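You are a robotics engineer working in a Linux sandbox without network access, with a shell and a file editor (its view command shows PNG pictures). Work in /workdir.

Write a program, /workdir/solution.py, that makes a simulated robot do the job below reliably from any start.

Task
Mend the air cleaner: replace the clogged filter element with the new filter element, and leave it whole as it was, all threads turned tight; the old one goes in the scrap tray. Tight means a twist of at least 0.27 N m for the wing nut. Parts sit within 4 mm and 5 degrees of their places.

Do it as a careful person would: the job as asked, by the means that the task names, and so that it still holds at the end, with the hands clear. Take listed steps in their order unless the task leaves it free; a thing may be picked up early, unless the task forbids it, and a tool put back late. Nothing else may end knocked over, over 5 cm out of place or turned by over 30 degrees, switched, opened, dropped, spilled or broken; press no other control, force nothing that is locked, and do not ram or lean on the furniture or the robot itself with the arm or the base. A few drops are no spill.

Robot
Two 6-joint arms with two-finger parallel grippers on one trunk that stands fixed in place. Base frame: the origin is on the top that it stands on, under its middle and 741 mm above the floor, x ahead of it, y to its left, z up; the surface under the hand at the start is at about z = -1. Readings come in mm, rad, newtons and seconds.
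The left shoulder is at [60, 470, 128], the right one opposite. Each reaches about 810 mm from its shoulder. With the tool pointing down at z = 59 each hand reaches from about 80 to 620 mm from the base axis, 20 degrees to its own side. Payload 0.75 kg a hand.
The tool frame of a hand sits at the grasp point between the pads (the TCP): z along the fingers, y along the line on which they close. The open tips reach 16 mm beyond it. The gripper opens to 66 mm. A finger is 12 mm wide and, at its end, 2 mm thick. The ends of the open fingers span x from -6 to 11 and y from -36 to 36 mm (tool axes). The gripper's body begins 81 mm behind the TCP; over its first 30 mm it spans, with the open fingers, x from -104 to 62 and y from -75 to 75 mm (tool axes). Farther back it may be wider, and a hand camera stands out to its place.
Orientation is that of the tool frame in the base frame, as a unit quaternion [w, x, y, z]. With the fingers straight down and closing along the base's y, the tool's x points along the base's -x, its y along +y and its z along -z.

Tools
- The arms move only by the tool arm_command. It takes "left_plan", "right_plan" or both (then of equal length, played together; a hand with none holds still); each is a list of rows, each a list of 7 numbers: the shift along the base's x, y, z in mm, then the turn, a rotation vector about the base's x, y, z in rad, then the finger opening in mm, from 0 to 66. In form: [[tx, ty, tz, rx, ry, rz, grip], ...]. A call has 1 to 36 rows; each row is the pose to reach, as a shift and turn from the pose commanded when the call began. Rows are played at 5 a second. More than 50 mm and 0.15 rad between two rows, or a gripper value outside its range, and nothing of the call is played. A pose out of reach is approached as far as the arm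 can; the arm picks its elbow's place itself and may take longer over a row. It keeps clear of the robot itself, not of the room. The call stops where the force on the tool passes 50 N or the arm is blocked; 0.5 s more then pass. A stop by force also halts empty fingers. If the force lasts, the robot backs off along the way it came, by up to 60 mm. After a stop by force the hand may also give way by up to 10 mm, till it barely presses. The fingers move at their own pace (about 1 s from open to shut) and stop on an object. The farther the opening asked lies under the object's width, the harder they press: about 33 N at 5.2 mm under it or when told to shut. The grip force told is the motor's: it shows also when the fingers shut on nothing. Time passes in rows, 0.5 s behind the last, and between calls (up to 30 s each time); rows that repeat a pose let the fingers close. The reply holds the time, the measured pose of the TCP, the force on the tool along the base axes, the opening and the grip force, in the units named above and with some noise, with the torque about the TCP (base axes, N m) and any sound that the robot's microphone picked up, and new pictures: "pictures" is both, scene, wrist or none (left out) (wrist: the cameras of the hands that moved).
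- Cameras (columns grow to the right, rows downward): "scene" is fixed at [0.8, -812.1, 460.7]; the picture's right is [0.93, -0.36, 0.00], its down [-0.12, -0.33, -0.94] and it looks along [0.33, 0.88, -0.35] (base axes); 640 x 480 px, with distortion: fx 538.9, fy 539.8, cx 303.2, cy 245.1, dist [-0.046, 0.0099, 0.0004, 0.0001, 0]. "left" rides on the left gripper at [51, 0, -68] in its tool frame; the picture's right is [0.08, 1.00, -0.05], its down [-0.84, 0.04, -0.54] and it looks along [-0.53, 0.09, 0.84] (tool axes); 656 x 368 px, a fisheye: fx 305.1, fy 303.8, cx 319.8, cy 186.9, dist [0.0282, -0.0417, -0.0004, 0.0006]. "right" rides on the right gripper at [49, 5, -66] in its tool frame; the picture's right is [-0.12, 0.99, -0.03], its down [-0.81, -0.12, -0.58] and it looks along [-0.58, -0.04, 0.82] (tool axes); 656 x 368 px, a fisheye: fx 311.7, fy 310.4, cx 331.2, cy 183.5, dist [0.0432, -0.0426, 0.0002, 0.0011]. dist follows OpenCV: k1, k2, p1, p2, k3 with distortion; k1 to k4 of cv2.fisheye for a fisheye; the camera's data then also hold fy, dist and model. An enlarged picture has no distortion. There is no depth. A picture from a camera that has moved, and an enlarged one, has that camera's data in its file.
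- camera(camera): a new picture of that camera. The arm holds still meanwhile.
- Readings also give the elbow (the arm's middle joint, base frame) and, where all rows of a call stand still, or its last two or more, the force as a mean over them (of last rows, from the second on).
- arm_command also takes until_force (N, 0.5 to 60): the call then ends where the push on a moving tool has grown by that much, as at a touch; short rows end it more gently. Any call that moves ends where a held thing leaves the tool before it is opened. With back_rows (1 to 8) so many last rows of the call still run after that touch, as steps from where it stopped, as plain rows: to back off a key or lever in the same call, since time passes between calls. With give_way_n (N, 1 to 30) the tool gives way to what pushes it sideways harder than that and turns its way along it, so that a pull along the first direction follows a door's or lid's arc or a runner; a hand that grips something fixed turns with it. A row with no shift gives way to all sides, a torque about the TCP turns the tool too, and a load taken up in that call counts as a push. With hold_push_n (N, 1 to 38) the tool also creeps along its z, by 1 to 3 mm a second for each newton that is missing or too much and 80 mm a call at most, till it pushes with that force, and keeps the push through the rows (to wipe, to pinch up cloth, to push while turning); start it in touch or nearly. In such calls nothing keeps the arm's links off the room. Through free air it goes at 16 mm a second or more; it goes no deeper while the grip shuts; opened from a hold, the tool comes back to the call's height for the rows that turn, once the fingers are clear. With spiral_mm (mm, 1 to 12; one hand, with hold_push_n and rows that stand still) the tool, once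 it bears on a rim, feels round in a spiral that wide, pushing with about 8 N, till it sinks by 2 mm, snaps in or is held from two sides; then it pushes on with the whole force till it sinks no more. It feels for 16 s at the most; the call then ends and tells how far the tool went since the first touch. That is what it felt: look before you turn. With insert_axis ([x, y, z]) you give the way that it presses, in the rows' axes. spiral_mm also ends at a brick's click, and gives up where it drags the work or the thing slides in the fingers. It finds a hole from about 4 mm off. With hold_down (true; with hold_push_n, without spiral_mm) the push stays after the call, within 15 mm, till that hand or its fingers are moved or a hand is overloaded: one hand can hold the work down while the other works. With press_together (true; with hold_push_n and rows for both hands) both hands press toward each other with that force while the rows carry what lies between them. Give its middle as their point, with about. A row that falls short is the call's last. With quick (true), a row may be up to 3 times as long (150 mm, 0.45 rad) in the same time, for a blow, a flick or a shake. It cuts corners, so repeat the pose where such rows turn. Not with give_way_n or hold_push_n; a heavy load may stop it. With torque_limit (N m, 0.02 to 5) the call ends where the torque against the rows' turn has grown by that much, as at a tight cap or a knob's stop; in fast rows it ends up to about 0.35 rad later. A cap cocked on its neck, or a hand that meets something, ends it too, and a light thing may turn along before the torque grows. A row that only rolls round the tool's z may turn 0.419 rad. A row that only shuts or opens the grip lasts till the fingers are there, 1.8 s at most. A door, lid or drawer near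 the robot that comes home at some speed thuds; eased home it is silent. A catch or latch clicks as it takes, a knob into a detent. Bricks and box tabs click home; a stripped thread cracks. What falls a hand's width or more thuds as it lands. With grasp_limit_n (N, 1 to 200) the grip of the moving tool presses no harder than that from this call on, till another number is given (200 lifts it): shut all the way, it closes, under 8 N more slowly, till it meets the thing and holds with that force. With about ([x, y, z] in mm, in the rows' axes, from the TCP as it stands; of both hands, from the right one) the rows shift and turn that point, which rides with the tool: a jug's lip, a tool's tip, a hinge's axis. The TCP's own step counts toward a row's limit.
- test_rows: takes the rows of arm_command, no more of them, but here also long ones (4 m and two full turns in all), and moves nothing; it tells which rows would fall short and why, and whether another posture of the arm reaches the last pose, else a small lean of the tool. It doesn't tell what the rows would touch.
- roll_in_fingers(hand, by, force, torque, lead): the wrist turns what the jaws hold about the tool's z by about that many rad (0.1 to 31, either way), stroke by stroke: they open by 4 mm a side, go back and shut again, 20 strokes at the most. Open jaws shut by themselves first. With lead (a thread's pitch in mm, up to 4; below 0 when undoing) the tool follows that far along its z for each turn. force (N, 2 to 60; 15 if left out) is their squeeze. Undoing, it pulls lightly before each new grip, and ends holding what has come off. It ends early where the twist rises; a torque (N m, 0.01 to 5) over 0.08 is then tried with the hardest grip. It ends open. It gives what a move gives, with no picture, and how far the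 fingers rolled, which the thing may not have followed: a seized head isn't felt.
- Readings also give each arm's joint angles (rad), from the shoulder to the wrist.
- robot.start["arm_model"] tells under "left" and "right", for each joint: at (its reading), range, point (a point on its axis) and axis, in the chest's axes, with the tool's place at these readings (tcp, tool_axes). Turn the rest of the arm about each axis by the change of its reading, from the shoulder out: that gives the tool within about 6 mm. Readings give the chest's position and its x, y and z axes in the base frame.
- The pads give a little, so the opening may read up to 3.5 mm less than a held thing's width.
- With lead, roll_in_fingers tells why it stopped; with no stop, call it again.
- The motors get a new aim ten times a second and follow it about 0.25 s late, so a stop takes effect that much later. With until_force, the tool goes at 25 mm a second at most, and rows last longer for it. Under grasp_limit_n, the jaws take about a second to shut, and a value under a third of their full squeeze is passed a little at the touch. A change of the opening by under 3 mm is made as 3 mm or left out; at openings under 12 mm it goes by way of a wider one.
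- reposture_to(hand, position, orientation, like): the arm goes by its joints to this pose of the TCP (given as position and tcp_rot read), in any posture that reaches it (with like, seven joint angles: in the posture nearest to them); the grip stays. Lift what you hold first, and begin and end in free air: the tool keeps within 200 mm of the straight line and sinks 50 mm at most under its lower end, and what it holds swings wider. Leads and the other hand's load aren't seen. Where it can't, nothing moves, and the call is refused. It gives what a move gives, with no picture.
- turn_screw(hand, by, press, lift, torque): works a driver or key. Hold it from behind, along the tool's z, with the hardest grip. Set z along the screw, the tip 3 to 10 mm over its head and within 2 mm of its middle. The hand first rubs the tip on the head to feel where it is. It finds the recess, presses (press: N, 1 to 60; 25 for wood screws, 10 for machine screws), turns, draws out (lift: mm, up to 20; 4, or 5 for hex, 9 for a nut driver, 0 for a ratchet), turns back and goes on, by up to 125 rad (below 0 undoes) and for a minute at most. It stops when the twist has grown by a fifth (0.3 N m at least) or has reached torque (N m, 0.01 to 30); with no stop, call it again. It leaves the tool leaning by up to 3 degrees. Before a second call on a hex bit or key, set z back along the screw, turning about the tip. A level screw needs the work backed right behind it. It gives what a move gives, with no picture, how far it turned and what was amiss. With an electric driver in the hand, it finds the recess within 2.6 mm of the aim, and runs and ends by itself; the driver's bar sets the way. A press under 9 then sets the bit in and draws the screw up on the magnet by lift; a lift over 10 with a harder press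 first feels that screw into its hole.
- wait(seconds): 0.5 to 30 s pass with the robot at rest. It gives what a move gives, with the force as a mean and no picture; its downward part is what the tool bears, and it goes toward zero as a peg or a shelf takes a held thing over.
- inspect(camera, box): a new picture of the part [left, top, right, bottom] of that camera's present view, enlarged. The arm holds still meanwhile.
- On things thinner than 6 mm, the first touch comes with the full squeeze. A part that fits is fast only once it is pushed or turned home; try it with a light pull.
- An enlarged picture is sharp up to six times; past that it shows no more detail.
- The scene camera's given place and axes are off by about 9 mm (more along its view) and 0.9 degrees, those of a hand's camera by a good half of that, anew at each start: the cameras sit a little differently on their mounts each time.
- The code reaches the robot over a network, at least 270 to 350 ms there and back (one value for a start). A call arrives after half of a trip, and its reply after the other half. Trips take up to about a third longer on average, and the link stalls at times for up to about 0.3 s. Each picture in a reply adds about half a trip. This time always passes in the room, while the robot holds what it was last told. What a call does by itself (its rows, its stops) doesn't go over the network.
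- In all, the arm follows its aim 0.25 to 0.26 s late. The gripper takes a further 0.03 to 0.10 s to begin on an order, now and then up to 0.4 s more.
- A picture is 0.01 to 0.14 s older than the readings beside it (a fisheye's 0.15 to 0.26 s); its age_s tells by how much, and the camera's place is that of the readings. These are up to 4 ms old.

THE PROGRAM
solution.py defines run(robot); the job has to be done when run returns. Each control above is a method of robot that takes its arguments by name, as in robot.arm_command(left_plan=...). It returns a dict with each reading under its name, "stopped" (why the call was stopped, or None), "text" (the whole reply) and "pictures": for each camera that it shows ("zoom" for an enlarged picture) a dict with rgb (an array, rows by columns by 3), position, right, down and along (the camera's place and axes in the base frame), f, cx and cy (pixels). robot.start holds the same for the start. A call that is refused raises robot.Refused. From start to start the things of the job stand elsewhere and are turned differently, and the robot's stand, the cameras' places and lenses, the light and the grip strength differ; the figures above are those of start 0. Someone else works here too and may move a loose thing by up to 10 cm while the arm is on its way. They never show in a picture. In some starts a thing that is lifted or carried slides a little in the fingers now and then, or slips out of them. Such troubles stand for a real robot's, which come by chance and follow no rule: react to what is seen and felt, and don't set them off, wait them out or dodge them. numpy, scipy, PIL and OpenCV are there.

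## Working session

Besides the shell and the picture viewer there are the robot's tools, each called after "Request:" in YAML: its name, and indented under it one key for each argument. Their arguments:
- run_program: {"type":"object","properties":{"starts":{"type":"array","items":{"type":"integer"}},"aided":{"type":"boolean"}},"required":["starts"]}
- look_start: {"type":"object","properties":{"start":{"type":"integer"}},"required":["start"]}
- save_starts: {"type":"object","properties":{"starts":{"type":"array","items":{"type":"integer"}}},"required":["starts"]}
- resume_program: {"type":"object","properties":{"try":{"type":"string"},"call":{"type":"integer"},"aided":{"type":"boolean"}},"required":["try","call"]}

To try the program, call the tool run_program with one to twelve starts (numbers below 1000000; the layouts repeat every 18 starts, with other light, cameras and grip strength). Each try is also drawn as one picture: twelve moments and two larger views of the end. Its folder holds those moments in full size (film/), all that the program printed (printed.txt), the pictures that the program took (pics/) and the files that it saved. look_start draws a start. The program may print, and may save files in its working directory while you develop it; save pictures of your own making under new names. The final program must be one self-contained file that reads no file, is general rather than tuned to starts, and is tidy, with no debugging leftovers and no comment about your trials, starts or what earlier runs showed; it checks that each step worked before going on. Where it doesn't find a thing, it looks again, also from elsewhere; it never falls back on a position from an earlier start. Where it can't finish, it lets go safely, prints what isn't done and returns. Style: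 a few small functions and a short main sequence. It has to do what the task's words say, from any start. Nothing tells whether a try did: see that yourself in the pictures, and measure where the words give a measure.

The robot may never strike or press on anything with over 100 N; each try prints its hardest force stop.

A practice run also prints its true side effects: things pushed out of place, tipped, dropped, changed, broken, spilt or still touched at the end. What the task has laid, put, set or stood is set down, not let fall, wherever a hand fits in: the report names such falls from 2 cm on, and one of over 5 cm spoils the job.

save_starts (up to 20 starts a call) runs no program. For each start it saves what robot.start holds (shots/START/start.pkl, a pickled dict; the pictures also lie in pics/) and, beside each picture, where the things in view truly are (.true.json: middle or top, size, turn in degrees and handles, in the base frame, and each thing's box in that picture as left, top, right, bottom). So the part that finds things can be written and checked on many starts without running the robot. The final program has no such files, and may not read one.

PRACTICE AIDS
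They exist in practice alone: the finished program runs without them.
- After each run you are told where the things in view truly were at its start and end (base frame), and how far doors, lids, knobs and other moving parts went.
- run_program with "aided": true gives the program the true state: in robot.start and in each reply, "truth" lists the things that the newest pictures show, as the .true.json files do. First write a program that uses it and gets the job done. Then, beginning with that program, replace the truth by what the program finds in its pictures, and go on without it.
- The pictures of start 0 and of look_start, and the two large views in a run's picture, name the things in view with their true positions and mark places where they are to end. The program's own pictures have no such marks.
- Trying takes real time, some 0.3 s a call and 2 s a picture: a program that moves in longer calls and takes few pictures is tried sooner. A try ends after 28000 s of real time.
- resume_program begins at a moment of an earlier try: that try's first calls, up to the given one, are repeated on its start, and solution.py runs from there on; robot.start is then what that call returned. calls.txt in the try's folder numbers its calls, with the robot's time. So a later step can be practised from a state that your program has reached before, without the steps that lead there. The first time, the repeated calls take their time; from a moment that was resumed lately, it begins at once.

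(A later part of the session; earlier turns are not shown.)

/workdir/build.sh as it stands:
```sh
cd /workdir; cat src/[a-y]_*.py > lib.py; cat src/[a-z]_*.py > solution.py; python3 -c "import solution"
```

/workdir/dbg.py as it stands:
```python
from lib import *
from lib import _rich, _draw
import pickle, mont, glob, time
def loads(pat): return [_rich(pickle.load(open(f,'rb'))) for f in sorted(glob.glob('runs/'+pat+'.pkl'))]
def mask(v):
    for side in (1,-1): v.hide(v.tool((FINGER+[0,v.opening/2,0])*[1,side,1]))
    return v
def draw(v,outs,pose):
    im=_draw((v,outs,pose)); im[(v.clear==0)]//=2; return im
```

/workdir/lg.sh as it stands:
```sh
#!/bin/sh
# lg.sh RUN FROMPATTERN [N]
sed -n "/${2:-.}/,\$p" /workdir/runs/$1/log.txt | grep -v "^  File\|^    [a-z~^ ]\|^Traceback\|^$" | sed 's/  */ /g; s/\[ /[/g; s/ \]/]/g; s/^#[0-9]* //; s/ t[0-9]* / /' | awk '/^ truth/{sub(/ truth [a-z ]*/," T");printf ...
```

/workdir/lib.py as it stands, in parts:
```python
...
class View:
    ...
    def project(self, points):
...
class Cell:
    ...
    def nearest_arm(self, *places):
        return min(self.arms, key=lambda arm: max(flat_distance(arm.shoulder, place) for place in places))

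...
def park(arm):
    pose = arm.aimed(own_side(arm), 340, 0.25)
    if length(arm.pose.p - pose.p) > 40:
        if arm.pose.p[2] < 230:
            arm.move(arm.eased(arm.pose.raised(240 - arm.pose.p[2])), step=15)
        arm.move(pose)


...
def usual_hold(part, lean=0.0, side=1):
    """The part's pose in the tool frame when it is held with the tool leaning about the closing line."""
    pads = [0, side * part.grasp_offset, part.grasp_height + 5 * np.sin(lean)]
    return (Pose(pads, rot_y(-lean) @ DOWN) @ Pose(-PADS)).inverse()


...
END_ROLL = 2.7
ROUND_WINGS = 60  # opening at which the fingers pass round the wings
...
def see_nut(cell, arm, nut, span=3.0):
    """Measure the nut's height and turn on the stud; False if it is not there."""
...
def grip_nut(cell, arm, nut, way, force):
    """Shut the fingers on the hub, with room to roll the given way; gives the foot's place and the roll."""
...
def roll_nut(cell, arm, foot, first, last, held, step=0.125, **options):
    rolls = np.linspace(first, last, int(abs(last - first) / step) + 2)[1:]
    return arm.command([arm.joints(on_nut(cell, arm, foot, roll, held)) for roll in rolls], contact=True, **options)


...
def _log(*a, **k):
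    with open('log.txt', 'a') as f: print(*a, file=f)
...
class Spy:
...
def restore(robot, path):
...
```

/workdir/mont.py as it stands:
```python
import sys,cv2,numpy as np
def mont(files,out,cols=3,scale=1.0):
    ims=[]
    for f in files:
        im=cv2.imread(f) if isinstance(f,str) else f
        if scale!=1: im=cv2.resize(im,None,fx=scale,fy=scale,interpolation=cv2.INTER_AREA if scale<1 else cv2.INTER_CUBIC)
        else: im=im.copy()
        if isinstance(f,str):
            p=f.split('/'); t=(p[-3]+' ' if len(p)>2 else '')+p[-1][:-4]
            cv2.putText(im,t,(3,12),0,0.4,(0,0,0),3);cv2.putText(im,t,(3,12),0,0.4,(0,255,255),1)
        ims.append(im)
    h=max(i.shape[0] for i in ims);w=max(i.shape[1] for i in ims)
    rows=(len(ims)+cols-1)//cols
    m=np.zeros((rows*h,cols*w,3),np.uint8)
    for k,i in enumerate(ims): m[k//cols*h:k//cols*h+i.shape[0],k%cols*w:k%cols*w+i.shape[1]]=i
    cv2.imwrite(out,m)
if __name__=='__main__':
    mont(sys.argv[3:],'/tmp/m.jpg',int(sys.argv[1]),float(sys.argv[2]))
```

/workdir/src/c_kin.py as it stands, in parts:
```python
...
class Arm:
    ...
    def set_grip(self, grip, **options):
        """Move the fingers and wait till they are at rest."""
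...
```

```bash
cd /workdir && ./lg.sh 019_start7 | grep -B4 -A3 "blocked\|slipped" | cut -c1-150; cat > src/z_main.py <<'E'


@guarded
def run(robot):
    import glob
    for f in glob.glob("/workdir/runs/019_*/ck_snug.pkl"):
        if abs(_pk.load(open(f, "rb"))["n"][2] - robot.start["time"]) < 0.3: cell = restore(Spy(robot), f)
    nut = cell.parts[0]; arm = cell.nearest_arm(cell.top)
    arm.set_grip(ROUND_WINGS)
    for stroke in range(3):
        see_nut(cell, arm, nut)
        foot, roll = grip_nut(cell, arm, nut, 1, 200)
        out = []
        while roll < END_ROLL:
            roll_nut(cell, arm, foot, roll, roll + 0.06, usual_hold(nut)); roll += 0.06
            out.append("%.0f:%.2f:%.0f:%.0f" % (np.degrees(arm.q[5]), arm.twist, arm.lag[5] * 1000, arm.opening))
            if abs(arm.twist) > 1.5 or "crack" in arm.reply["text"]: break
        _log(*out)
        arm.set_grip(ROUND_WINGS)
        if roll < END_ROLL: break
    see_nut(cell, arm, nut)
    park(arm)
E
sh build.sh
```

```text
c175 gripped 13.9 0.45
c177 pull 7 3.0 -7.7 13.9
c179 nut 0.66 [-0.4 0. 6.3] 22.92 T[384.0, -88.0, 176.0] yaw -158.0 tilt 0 [165.0, 187.0]
c183 gripped 13.9 0.48
 ! c184 stopped in row 11 (right hand): the arm was blocked; the commanded pose is now the measured one
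c185 pull 7 6.58 -7.2 14.6
c186 pull 24 31.91 -10.4 14.6
c191 held wing nut 0.2 14.6 [2.91 -0.2 17.88] [-0.83 -0.2 -0.12 0.02 -0.06 3.76] T[213.0, -224.0, 43.0] yaw -165.0 tilt 1 [32.0, 54.0]
--
c389 grasp lid right lean 0.0 cost 2.24 [1.27 0.32 1.81 -0. 1.03 -0.08]
c391 hover lid 0.67 [-0.31 0.31 -0.67] T[175.0, -88.0, 14.0] yaw -62.0 tilt 0 [0.0, 29.0]
c398 held lid 0.67 49.3 [4.38 -0.07 32.38] [-0.84 -0.07 0.84 0.08 -0.09 0.] T[175.0, -89.0, 40.0] yaw -63.0 tilt 1 [24.0, 56.0]
 ! c400 stopped in row 6 (right hand): the held thing left the tool; the commanded pose is now the measured one
c400 TROUBLE the lid slipped out of the fingers T[177.0, -89.0, 14.0] yaw -65.0 tilt 0 [0.0, 29.0]
c407 measured lid 0.0 [163.18 -111.39 120.92] [-10.73 -24.83 -8.67] 1.23 T[177.0, -89.0, 14.0] yaw -65.0 tilt 0 [0.0, 29.0]
c410 spotted lid [176. -96. 4.47] 0.87
c415 measured lid 0.87 [175.41 -86.12 2.88] [-0.59 9.88 -1.58] 0.5 T[177.0, -89.0, 14.0] yaw -65.0 tilt 0 [0.0, 29.0]
```

Request:
resume_program:
  try: "019_start13"
  call: 556
  aided: true

```text
start 13: the program ran to its end; ended at 1172 s after 45 calls; force stops 0; side effects: none; picture: runs/020_start13/film.png
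truly, at the start (base frame, mm): new filter element middle [291.0, 294.0, 13.0], turned -26.0 degrees; air cleaner lid middle [271.0, -44.0, 123.0], turned -101.0 degrees; sealing washer middle [271.0, -44.0, 142.0], turned -101.0 degrees; wing nut middle [271.0, -44.0, 158.0], turned -101.0 degrees; clogged filter element middle [271.0, -44.0, 94.0], turned -101.0 degrees; scrap top [155.0, -241.0, -6.0], turned -94.0 degrees; scrap tray middle [155.0, -241.0, 6.0], turned -94.0 degrees; air cleaner leaflet middle [500.0, -346.0, 129.0], turned -100.0 degrees
truly, at the end (base frame, mm): new filter element middle [271.0, -45.0, 94.0], turned -127.0 degrees; air cleaner lid middle [272.0, -45.0, 123.0], turned -100.0 degrees; sealing washer middle [271.0, -45.0, 142.0], turned -90.0 degrees; wing nut middle [271.0, -44.0, 158.0], turned -125.0 degrees; clogged filter element middle [154.0, -240.0, 16.0], turned -100.0 degrees; scrap top [155.0, -241.0, -6.0], turned -94.0 degrees; scrap tray middle [155.0, -241.0, 6.0], turned -94.0 degrees; air cleaner leaflet middle [501.0, -346.0, 129.0], turned -100.0 degrees
```

```bash
cd /workdir; cat runs/020_start13/log.txt | cut -c1-900; python3 mont.py 4 0.5 $(ls runs/019_start7/dbg/*_nut.jpg | sed -n '11,14p') 
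```

```text
#172 c558 t1112 nut 0.63 [ 0.4   0.   -0.36] 125.48
   truth wing nut [271.0, -44.0, 158.0] yaw -55.0 tilt 0 [147.0, 168.0]
#173 c563 t1124 gripped 13.7 -1.09
-63:-0.11:-9:14 -60:-0.15:-14:14 -57:-0.10:-10:14 -53:-0.24:-14:14 -50:-0.31:-23:14 -47:-0.12:-17:14 -43:-0.21:-14:14 -40:-0.29:-23:14 -37:-0.33:-22:14 -33:-0.24:-21:14 -30:-0.26:-18:14 -26:-0.15:-9:14 -22:-0.15:-9:14 -19:-0.15:-12:14 -16:-0.19:-18:14 -14:-0.46:-37:15 -10:-0.22:-27:15 -6:-0.29:-22:14 -4:-0.64:-44:15 -0:-0.59:-42:15 4:-0.34:-22:14 6:-0.65:-49:15 9:-0.88:-63:15 12:-1.08:-72:15 19:-0.16:-9:14 20:-0.66:-41:14 22:-1.11:-72:15 26:-0.86:-64:15 27:-1.34:-91:15 32:-1.26:-75:15 35:-1.08:-70:15 38:-1.23:-85:15 40:-1.63:-112:15
  ! c597 t1164 ["right hand out of reach, approached as far as the arm can: row 1 (row 1: the arm can't take that pose from this posture; short b
#174 c598 t1164 nut 0.53 [ 0.    0.4  -0.36] 53.29
   truth wing nut [271.0, -44.0, 158.0] yaw -125.0 tilt 0 [147.0, 168.0]
```

View /tmp/m.jpg

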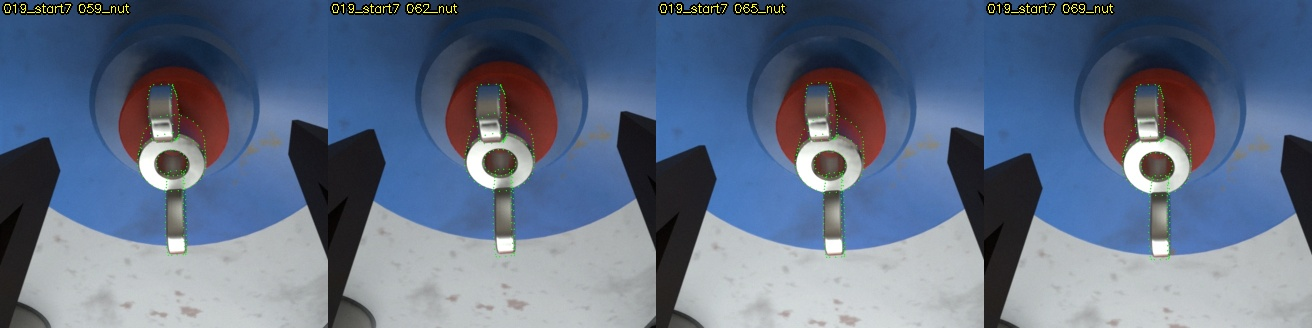

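```bash
cd /workdir
cat > t3.py <<'E'
from dbg import *
ims=[]
for d in loads('019_*/dbg/*nutfar'):
    v=d['data']; t=d['truth']['wing nut']; im=v.rgb[...,::-1].copy()
    cv2.circle(im,tuple(int(a) for a in v.project(np.array(t['centre']))),50,(0,255,0),1); ims.append(im)
mont.mont(ims[0::3]+ims[1::3]+ims[2::3],'/tmp/m.jpg',6,0.48)
E
python3 t3.py
```

```text
(no output)
```

View /tmp/m.jpg

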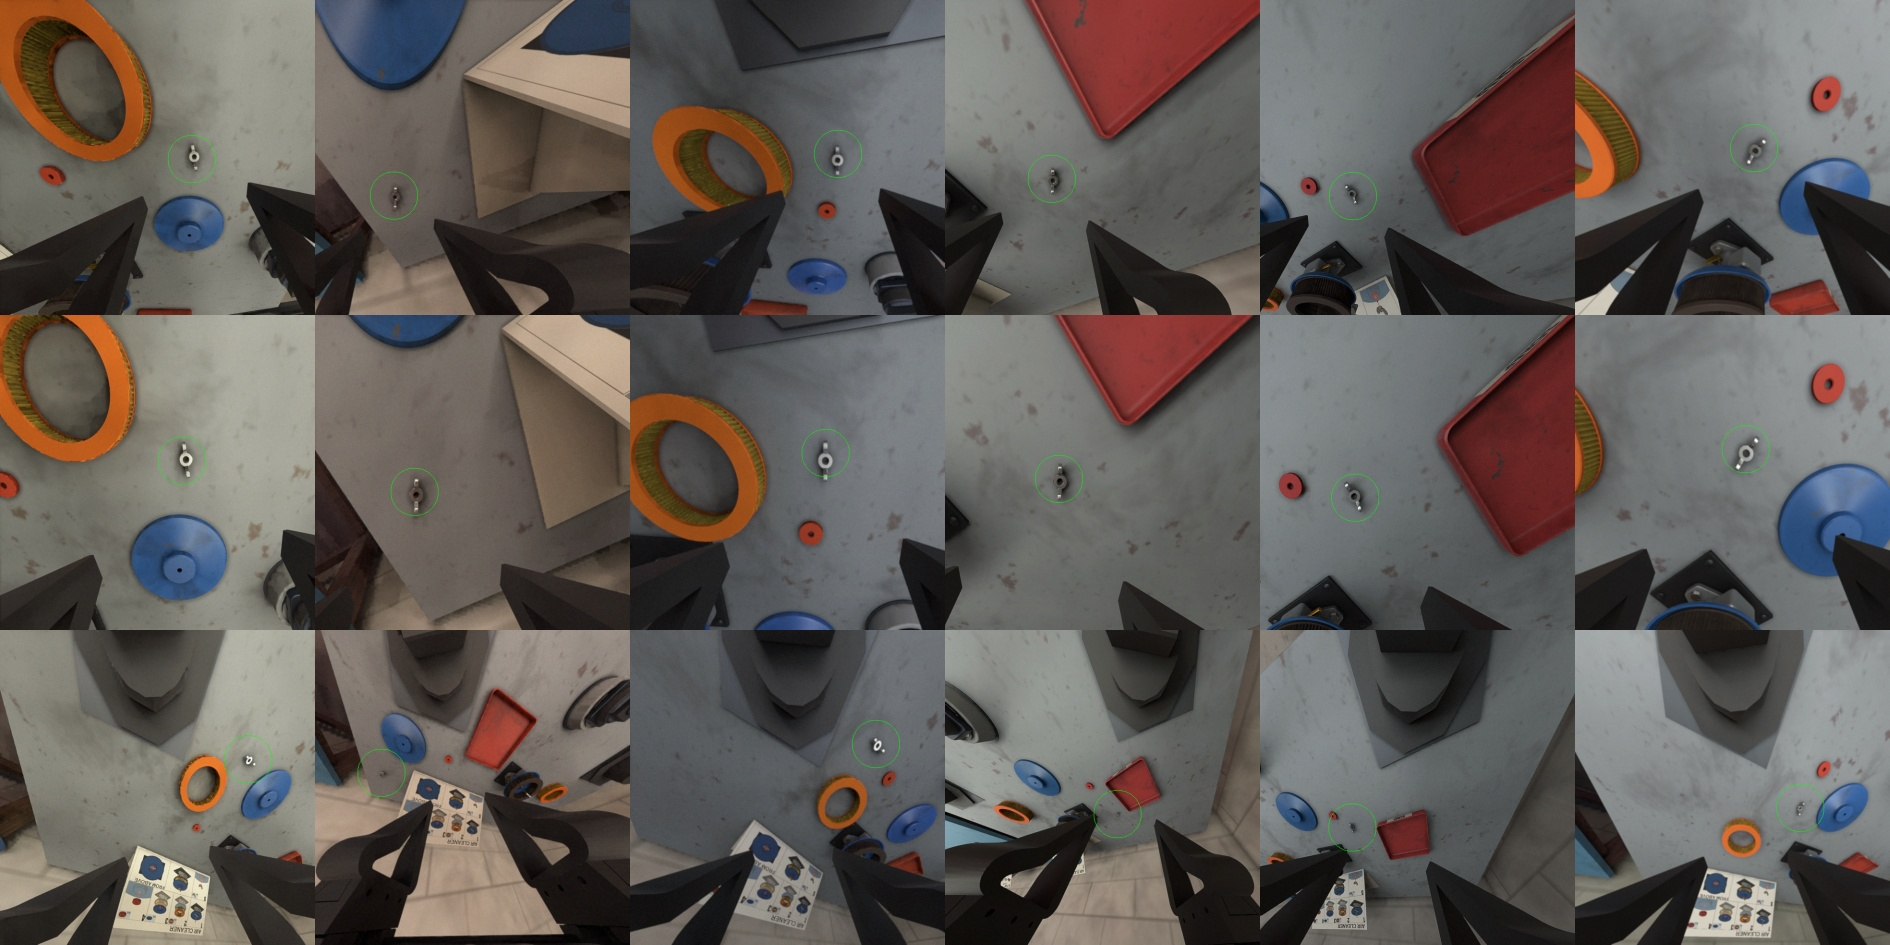

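```bash
cd /workdir && cat build.sh && wc -l src/*.py && cat src/a_base.py src/b_see.py
```

```text
cd /workdir; cat src/[a-y]_*.py > lib.py; cat src/[a-z]_*.py > solution.py; python3 -c "import solution"
  106 src/a_base.py
  257 src/b_see.py
  255 src/c_kin.py
  114 src/d_find.py
  164 src/e_cell.py
  271 src/f_handle.py
  110 src/g_nut.py
   73 src/y_debug.py
   22 src/z_main.py
 1372 total
"""Replace the filter element of the air cleaner.

Lengths are in mm and angles in rad. The parts' shapes are given in design units; the
factor from those to mm is measured at each start, together with the arms' own errors.
"""
import cv2
import numpy as np
from scipy.ndimage import gaussian_filter1d, map_coordinates
from scipy.optimize import least_squares
from scipy.spatial.transform import Rotation

UP = np.array([0.0, 0.0, 1.0])
DOWN = np.diag([-1.0, 1.0, -1.0])


class Trouble(Exception):
    """A step did not work."""


# ---------------------------------------------------------------- geometry

def turn(vector):
    return cv2.Rodrigues(np.asarray(vector, float))[0]


def turn_of(matrix):
    return Rotation.from_matrix(matrix).as_rotvec()


def rot_y(angle):
    c, s = np.cos(angle), np.sin(angle)
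    return np.array([[c, 0, s], [0, 1, 0], [-s, 0, c]])


def rot_z(angle):
    c, s = np.cos(angle), np.sin(angle)
    return np.array([[c, -s, 0], [s, c, 0], [0, 0, 1]])


def length(vector):
    return np.linalg.norm(vector, axis=-1)


def unit(vector):
    return vector / (length(vector)[..., None] + 1e-12)


def flat_distance(a, b):
    return length(np.asarray(a)[..., :2] - np.asarray(b)[..., :2])


def bearing(vector):
    return np.arctan2(vector[1], vector[0])


def wrap(angle, period=2 * np.pi):
    return (angle + period / 2) % period - period / 2


def box(middle, half, step):
    """Places on a grid about the middle."""
    ticks = [np.arange(-int(h / step), int(h / step) + 1) * step for h in half]
    return middle + np.stack(np.meshgrid(*ticks), -1).reshape(-1, 3)


def rings(profile, count=16):
    """Points on coaxial circles given as (radius, height)."""
    angles = np.linspace(0, 2 * np.pi, count, endpoint=False)
    return np.array([(r * np.cos(a), r * np.sin(a), z) for r, z in profile for a in angles])


class Pose:
    """A rigid placement: place p and axes R."""

    def __init__(self, p=(0, 0, 0), R=np.eye(3)):
        self.p, self.R = np.array(p, float), np.array(R, float)

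    def __matmul__(self, other):
        return Pose(self.p + self.R @ other.p, self.R @ other.R)

    def __call__(self, points):
        return self.p + np.asarray(points, float) @ self.R.T

    def inverse(self):
        return Pose(-self.R.T @ self.p, self.R.T)

    def shifted(self, shift):
        return Pose(self.p + shift, self.R)

    def raised(self, height):
        return self.shifted(UP * height)

    def nudged(self, step):
        return Pose(self.p + step[:3], turn(step[3:]) @ self.R)

    def step_to(self, other):
        return np.r_[other.p - self.p, turn_of(other.R @ self.R.T)]

    @property
    def tilt(self):
        return np.arccos(np.clip(self.R[2, 2], -1, 1))

    @property
    def yaw(self):
        return bearing(self.R[:, 0])


# ---------------------------------------------------------------- pictures

class View:
    """A picture together with the pose of the camera that took it."""

    def __init__(self, picture, pose=None):
        self.rgb = picture["rgb"]
        self.focal = np.array([picture["f"], picture.get("fy", picture["f"])])
        self.middle = np.array([picture["cx"], picture["cy"]])
        self.model, self.dist = picture.get("model"), picture.get("dist")
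        self.pose = pose or told_pose(picture)
        self.size = np.array(self.rgb.shape[1::-1])
        self.clear = np.pad(np.ones(self.size[::-1] - 6, np.uint8), 3)
        self.features = {}

    def project(self, points):
        local = (np.asarray(points, float) - self.pose.p) @ self.pose.R
        side = length(local[..., :2]) + 1e-9
        if self.model == "fisheye":
            t = np.minimum(np.arctan2(side, local[..., 2]), 1.4)
            out = t * (1 + sum(k * t ** (2 * i + 2) for i, k in enumerate(self.dist)))
        else:
            out = side / np.maximum(local[..., 2], 0.1 * side)
        return local[..., :2] * (out / side)[..., None] * self.focal + self.middle

    def hide(self, points):
        """Mark what lies behind the hull of these points as unseen."""
        cv2.fillConvexPoly(self.clear, cv2.convexHull(self.project(points).astype(np.int32)), 0)

    def shows(self, pixels):
        column, row = np.moveaxis(np.clip(pixels, 0, self.size - 1).astype(int), -1, 0)
        return self.clear[row, column] > 0

    def reduced(self, factor):
        """The same view with fewer pixels."""
        size = tuple(int(n // factor) for n in self.size)
        share = size[0] / self.size[0]
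        cx, cy = (self.middle + 0.5) * share - 0.5
        rgb = cv2.resize(self.rgb, size, interpolation=cv2.INTER_AREA)
        view = View({"rgb": rgb, "f": self.focal[0] * share, "cx": cx, "cy": cy}, self.pose)
        view.clear &= cv2.resize(self.clear, size)
        return view

    def feature(self, name):
        """A map that is high on things of the named look."""
        if name not in self.features:
            r, g, b = cv2.split(cv2.GaussianBlur(self.rgb.astype(np.float32), (0, 0), 0.8))
            self.features[name] = FEATURES[name](r, g, b)
        return self.features[name]

    def sample(self, name, pixels):
        return sample(self.feature(name), pixels)


def grain(*channels):
    """The way that edges run, as a complex number of twice their normal's angle; 0 where plain."""
    slopes = [cv2.GaussianBlur(np.log(c + 15), (0, 0), 2) for c in channels]
    slopes = [cv2.Sobel(c, -1, 1, 0) + 1j * cv2.Sobel(c, -1, 0, 1) for c in slopes]
    return sum(s ** 2 for s in slopes) / (sum(abs(s) ** 2 for s in slopes) + 0.012)


def above_median(image):
    return image - np.median(image)


def clutter(*channels):
    """Over 1 where the picture is too coloured, too dark or too bright to show the bare table."""
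    r, g, b = (np.log(c + 15) for c in channels)
    colour = np.hypot(above_median(r - g), above_median(b - g))
    return np.max([colour / 0.25, above_median(g) / 0.33, above_median(-g) / 0.6], 0)


FEATURES = {
    "grain": grain,
    "r": lambda r, g, b: r,
    "g": lambda r, g, b: g,
    "b": lambda r, g, b: b,
    "blue": lambda r, g, b: (b - r) / (b + r + 30),
    "red": lambda r, g, b: (r - np.maximum(g, b)) / (r + np.maximum(g, b) + 30),
    "dark": lambda r, g, b: -0.5 * above_median(np.log(np.max([r, g, b], 0) + 10)),
    "clutter": clutter,
}


def told_pose(picture):
    axes = np.array([picture["right"], picture["down"], picture["along"]]).T
    return Pose(picture["position"], Rotation.from_matrix(axes).as_matrix())


def sample(image, pixels):
    return map_coordinates(image, [pixels[..., 1], pixels[..., 0]], order=1, mode="nearest")


class Outline:
    """Points on a thing's edges, with the way along each edge and the way out of the thing.

    Of a hull, only the points on the silhouette count. With faces (the normals of the two
    faces that meet in each point), a point counts where one of them is turned to the camera.
    """

    def __init__(self, points, along, out, feature=None, hull=False, faces=None, sharp=True):
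        self.points, self.along, self.out = points, along, out
        self.feature, self.hull, self.faces, self.sharp = feature, hull, faces, sharp

    def facing(self, view, pose):
        if self.faces is None:
            return np.ones(len(self.points), bool)
        sight = pose.inverse()(view.pose.p) - self.points
        first, second = ((self.faces * sight[:, None]).sum(2) > 0).T
        return (first != second) | (first & self.sharp)

    def seen(self, view, pose):
        """The points that can show, their pixels and their outward normals in the picture."""
        pixels = view.project(pose(self.points))
        tangent = view.project(pose(self.points + 0.01 * self.along)) - pixels
        normal = unit(tangent[:, ::-1] * [1, -1])
        keep = view.shows(pixels) & self.facing(view, pose)
        if self.hull:
            out = pixels - pixels.mean(0)
            corners = cv2.convexHull(pixels.astype(np.float32), returnPoints=False)[:, 0]
            keep &= np.isin(np.arange(len(pixels)), corners)
        else:
            out = view.project(pose(self.points + 0.01 * self.out)) - pixels
        normal *= np.where((normal * out).sum(1) < 0, -1, 1)[:, None]
        return self.points[keep], pixels[keep], normal[keep]


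def circles(profile, feature, scale=1.0, hull=True, count=96):
    """Outline of coaxial circles given as (radius, height); a negative radius is a bore."""
    angle = np.linspace(0, 2 * np.pi, count, endpoint=False)
    radial = np.c_[np.cos(angle), np.sin(angle), 0 * angle]
    points = np.vstack([radial * abs(r) + UP * z for r, z in profile]) * scale
    out = np.vstack([radial * np.sign(r) for r, _ in profile])
    return Outline(points, np.cross(UP, out), out, feature, hull)


def lines(segments, feature, scale=1.0, spacing=0.8):
    """Outline of straight edges given as (start, end, way out)."""
    points, along, out = [], [], []
    for start, end, way in segments:
        start, end = np.array(start, float), np.array(end, float)
        count = max(2, int(length(end - start) / spacing))
        for share in np.linspace(0, 1, count + 2)[1:-1]:
            points.append(start + (end - start) * share)
            along.append(unit(end - start))
            out.append(way)
    return Outline(np.array(points) * scale, np.array(along), np.array(out, float), feature)


def prism(corners, depth, scale, spacing=1.3):
    """Outline of a prism with rounded sides; its corners run counter-clockwise about depth."""
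    corners, depth = np.array(corners, float), np.array(depth, float)
    sides = np.roll(corners, -1, 0) - corners
    normals, axis = unit(np.cross(sides, depth)), unit(depth)
    rows = []
    for corner, side, normal, before in zip(corners, sides, normals, np.roll(normals, 1, 0)):
        for start, run, other in ((corner, side, -axis), (corner + depth, side, axis), (corner, depth, before)):
            count = max(1, round(length(run) / spacing))
            rows += [(start + run * (i + 0.5) / count, unit(run), normal, (normal, other), run is side)
                     for i in range(count)]
    points, along, out, faces, sharp = map(np.array, zip(*rows))
    return Outline(points * scale, along, out, faces=faces, sharp=sharp)


def find_edges(view, feature, pixels, normals, reach):
    """Along each normal, the offset of the edge where the feature falls, and whether there is one.

    Colour is blurrier than brightness, so a near search goes by the plain contrast.
    """
    offsets = np.arange(-reach - 3, reach + 3.01, 0.5)
    spots = pixels[:, None] + normals[:, None] * offsets[:, None]

    def fall_of(name):
        return -2 * gaussian_filter1d(view.sample(name, spots), 1.2, axis=1, order=1)

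    fall = fall_of(feature or "g")
    found = fall.max(1) > 0.012
    if reach <= 4 or feature is None:
        fall = length(np.stack([fall_of(name) for name in ("r", "g", "b")], -1))
        found = (found | (feature is None)) & (fall.max(1) > 2.5)
    best = np.clip((fall * (1 - 0.5 * (offsets / offsets[-1]) ** 2)).argmax(1), 1, len(offsets) - 2)
    before, peak, after = (fall[np.arange(len(best)), best + i] for i in (-1, 0, 1))
    fine = np.clip((before - after) / (2 * np.minimum(before - 2 * peak + after, -1e-9)), -1, 1)
    offset = offsets[best] + 0.5 * fine
    return offset, found & (abs(offset) < reach)


class Fit:
    """A pose found in pictures, the share of the outline that matched, and its information."""

    def __init__(self, pose, match, information):
        self.pose, self.match, self.information = pose, match, information


def fit_outlines(views, outlines, guess, spread, reaches=(24, 16, 10, 6, 4, 3, 2)):
    """Move the guess till the outlines lie on edges; spread tells how far it may be off."""
    pose, prior = guess, np.diag(1 / np.asarray(spread, float) ** 2)
    for reach in reaches:
        slopes, misses, found = [], [], []
        for view in views:
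            for outline in outlines:
                points, pixels, normals = outline.seen(view, pose)
                offset, there = find_edges(view, outline.feature, pixels, normals, reach)
                moved = [view.project(pose.nudged(1e-4 * e)(points)) - pixels for e in np.eye(6)]
                slopes.append(1e4 * (np.array(moved) * normals).sum(2).T)
                misses.append(offset)
                found.append(there)
        slopes, misses, found = np.vstack(slopes), np.hstack(misses), np.hstack(found)
        step, back = np.zeros(6), pose.step_to(guess)
        for width in reach * np.array([1, 0.5, 0.3, 0.2, 0.15, 0.15]):
            weight = found / (1 + ((misses - slopes @ step) / (2 * width)) ** 2) ** 2 / (5 * width) ** 2
            information = slopes.T @ (slopes * weight[:, None])
            step = np.linalg.solve(information + prior, slopes.T @ (weight * misses) + prior @ back)
        pose = pose.nudged(step)
    matched = found & (abs(misses - slopes @ step) < 1.2)
    return Fit(pose, matched.sum() / max(len(matched), 30), information)



def best_poses(views, outlines, turns, places, count=1):
    """The turns, each at its best place, where the outlines run along edges best, with their scores."""
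    scores = np.zeros((len(turns), len(places)))
    for view in views:
        for score, axes in zip(scores, turns):
            facing = [o.facing(view, Pose(places.mean(0), axes)) for o in outlines]
            points = np.vstack([o.points[keep] for o, keep in zip(outlines, facing)]) @ axes.T
            along = np.vstack([o.along[keep] for o, keep in zip(outlines, facing)]) @ axes.T
            middle = places.mean(0) + points
            normal = unit(view.project(middle + 0.01 * along) - view.project(middle)) @ [1j, -1]
            pixels = view.project(places[:, None] + points)
            shown = view.shows(pixels)
            agreement = (view.sample("grain", pixels) * normal.conj() ** 2).real * shown
            score += agreement.sum(1) / np.maximum(shown.sum(1), len(points) / 2)
    return [(Pose(places[scores[i].argmax()], turns[i]), scores[i].max() / len(views))
            for i in np.argsort(-scores.max(1))[:count]]


def evidence(views, feature, level, points):
    """For each point, from 1 where the views show the feature to -1 where they don't; 0 if unseen."""
    votes, seen = 0, 0
    for view in views:
        pixels = view.project(points)
        known = view.shows(pixels)
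        votes += known * np.clip((view.sample(feature, pixels) - level) / 0.04, -1, 1)
        seen += known
    return votes / np.maximum(seen, 1)


def best_place(views, places, feature, level, inside, outside):
    """The place where the points inside show the feature and those outside don't, and its score."""
    scores = np.array([sign * evidence(views, feature, level, places[:, None] + points).mean(1)
                       for points, sign in ((inside, 1), (outside, -1))])
    total = scores.mean(0) + scores.min(0)
    best = total.argmax()
    alike = (total > total[best] - 0.02) & (length(places - places[best]) < length(inside[:, :2]).max())
    return places[alike].mean(0), scores[:, best].min()
```

```bash
cd /workdir && cat src/c_kin.py
```

```text
# ---------------------------------------------------------------- arms

UPPER_ARM, FOREARM, HAND, ELBOW_SET = 305.85, 300.0, 199.8, 0.196
FULL_REACH = 700  # from the shoulder, with the hand leaning out
TIP_X, TIP_Z = 4.0, 16.0
TIPS = np.array([TIP_X, 0, TIP_Z])  # middle of the finger tips in the tool frame
PADS = TIPS - [0, 0, 4]
FINGER = np.array([(10, 0, 17), (10, 3, 17), (-2, 0, 17), (-30, 6, -55), (-30, 45, -55), (19, 36, -28),
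                   (24, 48, -50)])


def forward(shoulder, q):
    """Pose of the tool for six joint angles."""
    base = rot_z(q[0])
    forearm = base @ rot_y(q[1] + q[2])
    tool = forearm @ rot_z(q[3]) @ rot_y(q[4]) @ rot_z(q[5])
    elbow = shoulder + UPPER_ARM * (base @ rot_y(q[1] + ELBOW_SET))[:, 2]
    return Pose(elbow + FOREARM * forearm[:, 2] + HAND * tool[:, 2], tool)


def inverse(shoulder, pose):
    """Joint angles, elbow up, for a pose of the tool; out of reach, the arm is stretched."""
    wrist = pose.p - HAND * pose.R[:, 2] - shoulder
    cosine = (wrist @ wrist - UPPER_ARM ** 2 - FOREARM ** 2) / (2 * UPPER_ARM * FOREARM)
    bend = np.arccos(np.clip(cosine, -1, 1))
    upper = np.arctan2(length(wrist[:2]), wrist[2])
    upper -= np.arctan2(FOREARM * np.sin(bend), UPPER_ARM + FOREARM * np.cos(bend))
    m = (rot_z(bearing(wrist)) @ rot_y(upper + bend)).T @ pose.R
    return np.array([bearing(wrist), upper - ELBOW_SET, bend + ELBOW_SET, np.arctan2(m[1, 2], m[0, 2]),
                     np.arccos(np.clip(m[2, 2], -1, 1)), np.arctan2(m[2, 1], -m[2, 0])])


def slack(q):
    """The two ends of the band in which each joint rests off its command."""
    reach = UPPER_ARM * np.sin(q[1] + ELBOW_SET) + FOREARM * np.sin(q[1] + q[2])
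    reach += 50 * np.sin(q[1] + q[2] + q[4])
    middle = np.array([0, 0.063 * (reach - 92), 6.5, 0, 0, 0]) / 1000
    half = np.array([2.5, 4.5 + 0.031 * reach, 8.5, 2.8, 4, 3]) / 1000
    return np.array([middle - half, middle + half])


def finger_edges(opening, rise=22):
    """The fingers' edges that the hand's camera sees, in the tool frame."""
    edges = []
    for side in (1, -1):
        near = np.array([TIP_X + 5, side * opening / 2, TIP_Z])
        far, outer = near - [10, 0, 0], near + [0, side * 1.5, 0]
        edges += [(outer + rise * np.array([0.17, 0.5 * side, -1]), outer, (1, 0, 0)),
                  (near, far, (0, -side, 0)),
                  (far, far + rise * np.array([-0.38, 0.1 * side, -1]), (0, -side, 0))]
    return edges


class Arm:
    """One arm with its hand and camera; poses are true ones, as far as it is calibrated."""

    def __init__(self, robot, name):
        self.robot, self.name = robot, name
        self.side = 1 if name == "left" else -1
        self.shoulder = np.add(robot.start["arm_model"][name]["point"][1], robot.start["chest position"])
        self.offsets, self.mount_error = np.zeros(6), np.zeros(6)
        self.read(robot.start)
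        self.lag, self.slack_error = np.zeros(6), np.zeros((2, 6))
        self.grip, self.adrift = self.opening, True
        self.load = None  # the part in the fingers
        self.grasped = self.held = None  # its pose in the tool frame: when it was taken, and as last seen
        self.lens = robot.start["pictures"][name]
        self.told_mount = forward(self.shoulder, self.q).inverse() @ told_pose(self.lens)

    def read(self, reply):
        w, *xyz = reply[self.name + "_tcp_rot"]
        told = Pose(reply[self.name + "_position"], Rotation.from_quat([*xyz, w]).as_matrix())
        self.q = inverse(self.shoulder, told)
        self.opening = reply[self.name + "_opening"]
        self.twist = np.dot(reply[self.name + "_moment"], told.R[:, 2])
        self.support = reply[self.name + "_wrist_force"][2]
        self.reply = reply

    @property
    def pose(self):
        return forward(self.shoulder, self.q + self.offsets)

    @property
    def mount(self):
        return self.told_mount.nudged(self.mount_error)

    def joints(self, pose):
        return inverse(self.shoulder, pose) - self.offsets

    def reaches(self, pose, bend=0.5):
        q = self.joints(pose)
        return (bend < q[2] - ELBOW_SET < 2.5 and q[1] < 1.15 and abs(q[3]) < 1.4
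                and 0.3 < q[4] < 2.13 and abs(q[5]) < 2.9)

    def command(self, targets, grip=None, contact=False, **options):
        """Pass through joint targets, leading each joint by the slack that it takes up."""
        if self.adrift and not contact:
            self.anchor()
        self.grip = self.grip if grip is None else float(np.clip(grip, 0, 66))
        before, lag, rows = self.q, self.lag, []
        for target in targets:
            low, high = slack(target) + self.slack_error
            ways = [target - before > 4e-4, before - target > 4e-4]
            margin = np.minimum((high - low) / 2, 0.007)
            led = np.select(ways, [low, high], np.clip(lag, low + margin, high - margin))
            if abs(led - lag).max() > 0.02:
                rows.append(before - led)
            rows.append(target - led)
            before, lag = np.where(ways[0] | ways[1], target, before), led
        rows = self.in_short_steps(rows)
        q0 = self.q
        if not all(self.play(part, **options) for part in np.array_split(rows, len(rows) // 36 + 1)):
            return False
        _trace(self, q0, targets, lag, contact)
        if not contact:
            learnt = np.array([0.2, 0.4, 0.3, 0.15, 0.15, 0.15]) * (self.lag - lag) * ways
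            self.slack_error = np.clip(self.slack_error + learnt, -0.008, 0.008)
        return True

    def anchor(self):
        """Give the present command outright; commands by rows are relative, and so they drift."""
        row = self.q - self.lag
        pose = forward(self.shoulder, row)
        *xyz, w = Rotation.from_matrix(pose.R).as_quat()
        try:
            self.read(self.robot.reposture_to(hand=self.name, position=list(pose.p), orientation=[w, *xyz],
                                              like=self.reply[self.name + "_joint angles"]))
        except self.robot.Refused as e:
            note("refused", str(e)[:200])
            return
        self.lag, self.adrift = self.q - row, False

    def in_short_steps(self, rows):
        short = [self.q - self.lag]
        for row in rows:
            step = forward(self.shoulder, short[-1]).step_to(forward(self.shoulder, row))
            count = int(max(length(step[:3]) / 45, length(step[3:]) / 0.14)) + 1
            short += list(np.linspace(short[-1], row, count + 1)[1:])
        return short[1:]

    def play(self, rows, **options):
        """Send joint commands; False if the call was cut short."""
        start = forward(self.shoulder, self.q - self.lag)
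        plan = [[*start.step_to(forward(self.shoulder, row)), self.grip] for row in rows]
        self.read(self.robot.arm_command(**{self.name + "_plan": plan}, **options))
        whole = not self.reply["stopped"] and "out of reach" not in self.reply["text"]
        self.lag = (self.q - rows[-1]) * whole
        if self.load:
            part = self.load
            part.pose = self.pose @ self.held
            if self.opening < 0.6 * part.width or "left the tool" in self.reply["text"]:
                self.load = None
                raise Trouble(f"the {part.name} slipped out of the fingers")
        return whole

    def path(self, pose, step):
        """Joint targets along the straight way from here to the pose."""
        first, last, here = self.q, self.joints(pose), self.pose
        targets = [first]
        for share in np.linspace(0, 1, 61)[1:]:
            axes = forward(self.shoulder, first + share * (last - first) + self.offsets).R
            targets.append(self.joints(Pose(here.p + share * (pose.p - here.p), axes)))
        targets = np.unwrap(targets, axis=0)
        poses = [forward(self.shoulder, q) for q in targets]
        steps = np.array([a.step_to(b) for a, b in zip(poses, poses[1:])])
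        rows = np.r_[0, np.cumsum(np.maximum(length(steps[:, :3]) / step, length(steps[:, 3:]) / 0.115))]
        marks = np.linspace(0, rows[-1], int(rows[-1]) + 2)[1:]
        return np.array([np.interp(marks, rows, joint) for joint in targets.T]).T

    def move(self, pose, grip=None, step=30, **options):
        return self.command(self.path(pose, step), grip, **options)

    def correct(self, pose, point=TIPS, flat=0.7, height=1.2, tries=8):
        """Trim the pose with as few of the big joints as will do, since those stick the most."""
        allowed = np.array([flat, flat, height, 0.02, 0.02, 0.02])

        def frame(q):
            return forward(self.shoulder, q + self.offsets) @ Pose(point)

        for _ in range(tries):
            miss = frame(self.q).step_to(pose @ Pose(point)) / allowed
            if abs(miss).max() < 1 and _ > 3 or _ == tries - 1: note("  corrected", _, miss * allowed * [1, 1, 1, 57, 57, 57])
            if abs(miss).max() < 1:
                return True
            slopes = np.array([frame(self.q).step_to(frame(self.q + 1e-4 * e)) / allowed for e in np.eye(6)]).T
            for held in ([0, 1, 2], [0, 1], [1, 2], [1], []):
                free = slopes * ~np.isin(np.arange(6), held) * 1e4
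                change = np.linalg.lstsq(free, miss, rcond=1e-9)[0]
                if abs(miss - free @ change).max() < 0.75:
                    break
            count = int(abs(change).max() / 0.03) + 1
            if not self.command(np.linspace(self.q, self.q + change, count + 1)[1:]):
                break
        return False

    def settle(self, pose, grip=None, step=30, **options):
        self.move(pose, grip, step)
        return self.correct(pose, **options)

    def set_grip(self, grip, **options):
        """Move the fingers and wait till they are at rest."""
        self.grip, self.adrift = float(np.clip(grip, 0, 66)), True
        p0 = self.pose
        for _ in range(4):
            before = self.opening
            self.read(self.robot.arm_command(**{self.name + "_plan": [[0] * 6 + [self.grip]]}, **options))
            if min(abs(self.opening - before), abs(self.opening - self.grip)) < 1:
                break
        if length(p0.p - self.pose.p) > 2: note("  grip shift", grip, (self.pose.p - p0.p) @ p0.R)
        return self.opening

    def has(self, part, tool):
        """Note that the part was gripped with the tool at that pose; the fingers centre what they grip."""
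        self.load, self.held = part, tool.inverse() @ part.pose
        self.held.p[1] = np.sign(self.held.p[1]) * part.grasp_offset
        self.grasped = self.held

    def zoom(self, point, radius, masked=True):
        """An enlarged view of the ball of that radius about the point."""
        whole = View(self.lens, self.pose @ self.mount)
        half = whole.focal[0] * np.arcsin(min(0.75, radius / length(point - whole.pose.p)))
        half = max(half, 56)
        middle = np.clip(whole.project(point), [half, 20], whole.size - [half, 20])
        span = np.array([half, min(half, middle[1], whole.size[1] - middle[1])])
        frame = [int(v) for v in np.r_[middle - span, middle + span]]
        picture = self.robot.inspect(camera=self.name, box=frame)["pictures"]["zoom"]
        told_tool = told_pose(picture) @ self.told_mount.inverse()
        tool = forward(self.shoulder, inverse(self.shoulder, told_tool) + self.offsets)
        view = View(picture, tool @ self.mount)
        view.tool, view.opening = tool, self.opening
        for side in (1, -1) if masked else ():
            view.hide(tool((FINGER + [0, self.opening / 2, 0]) * [1, side, 1]))
        return view

    def aimed(self, point, back, lean=0.0, roll=0.0, sway=0.0):
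        """The tool's pose that far back from a point, leaning away from the shoulder."""
        axes = rot_z(bearing(point - self.shoulder)) @ turn([sway, -lean, 0]) @ DOWN @ rot_z(roll)
        return Pose(point - back * axes[:, 2], axes)

    def least_lean(self, point, back, bend=0.6):
        """The smallest lean at which the tool reaches that far back from the point."""
        for lean in np.arange(0, 1.0, 0.01):
            if self.reaches(self.aimed(point, back, lean), bend):
                return lean
        raise Trouble("a place is out of reach")

    def eased(self, pose, pivot=TIPS, bend=0.55):
        """The pose, leant about a point of the tool by no more than it takes to reach it."""
        axis = np.cross(unit((pose.p - self.shoulder) * [1, 1, 0]), UP)
        for lean in sorted(np.arange(-80, 100) / 100, key=abs):
            leant = (pose @ Pose(pivot)).nudged(np.r_[0, 0, 0, lean * axis]) @ Pose(-pivot)
            if self.reaches(leant, bend):
                return leant
        raise Trouble("a place is out of reach")
```

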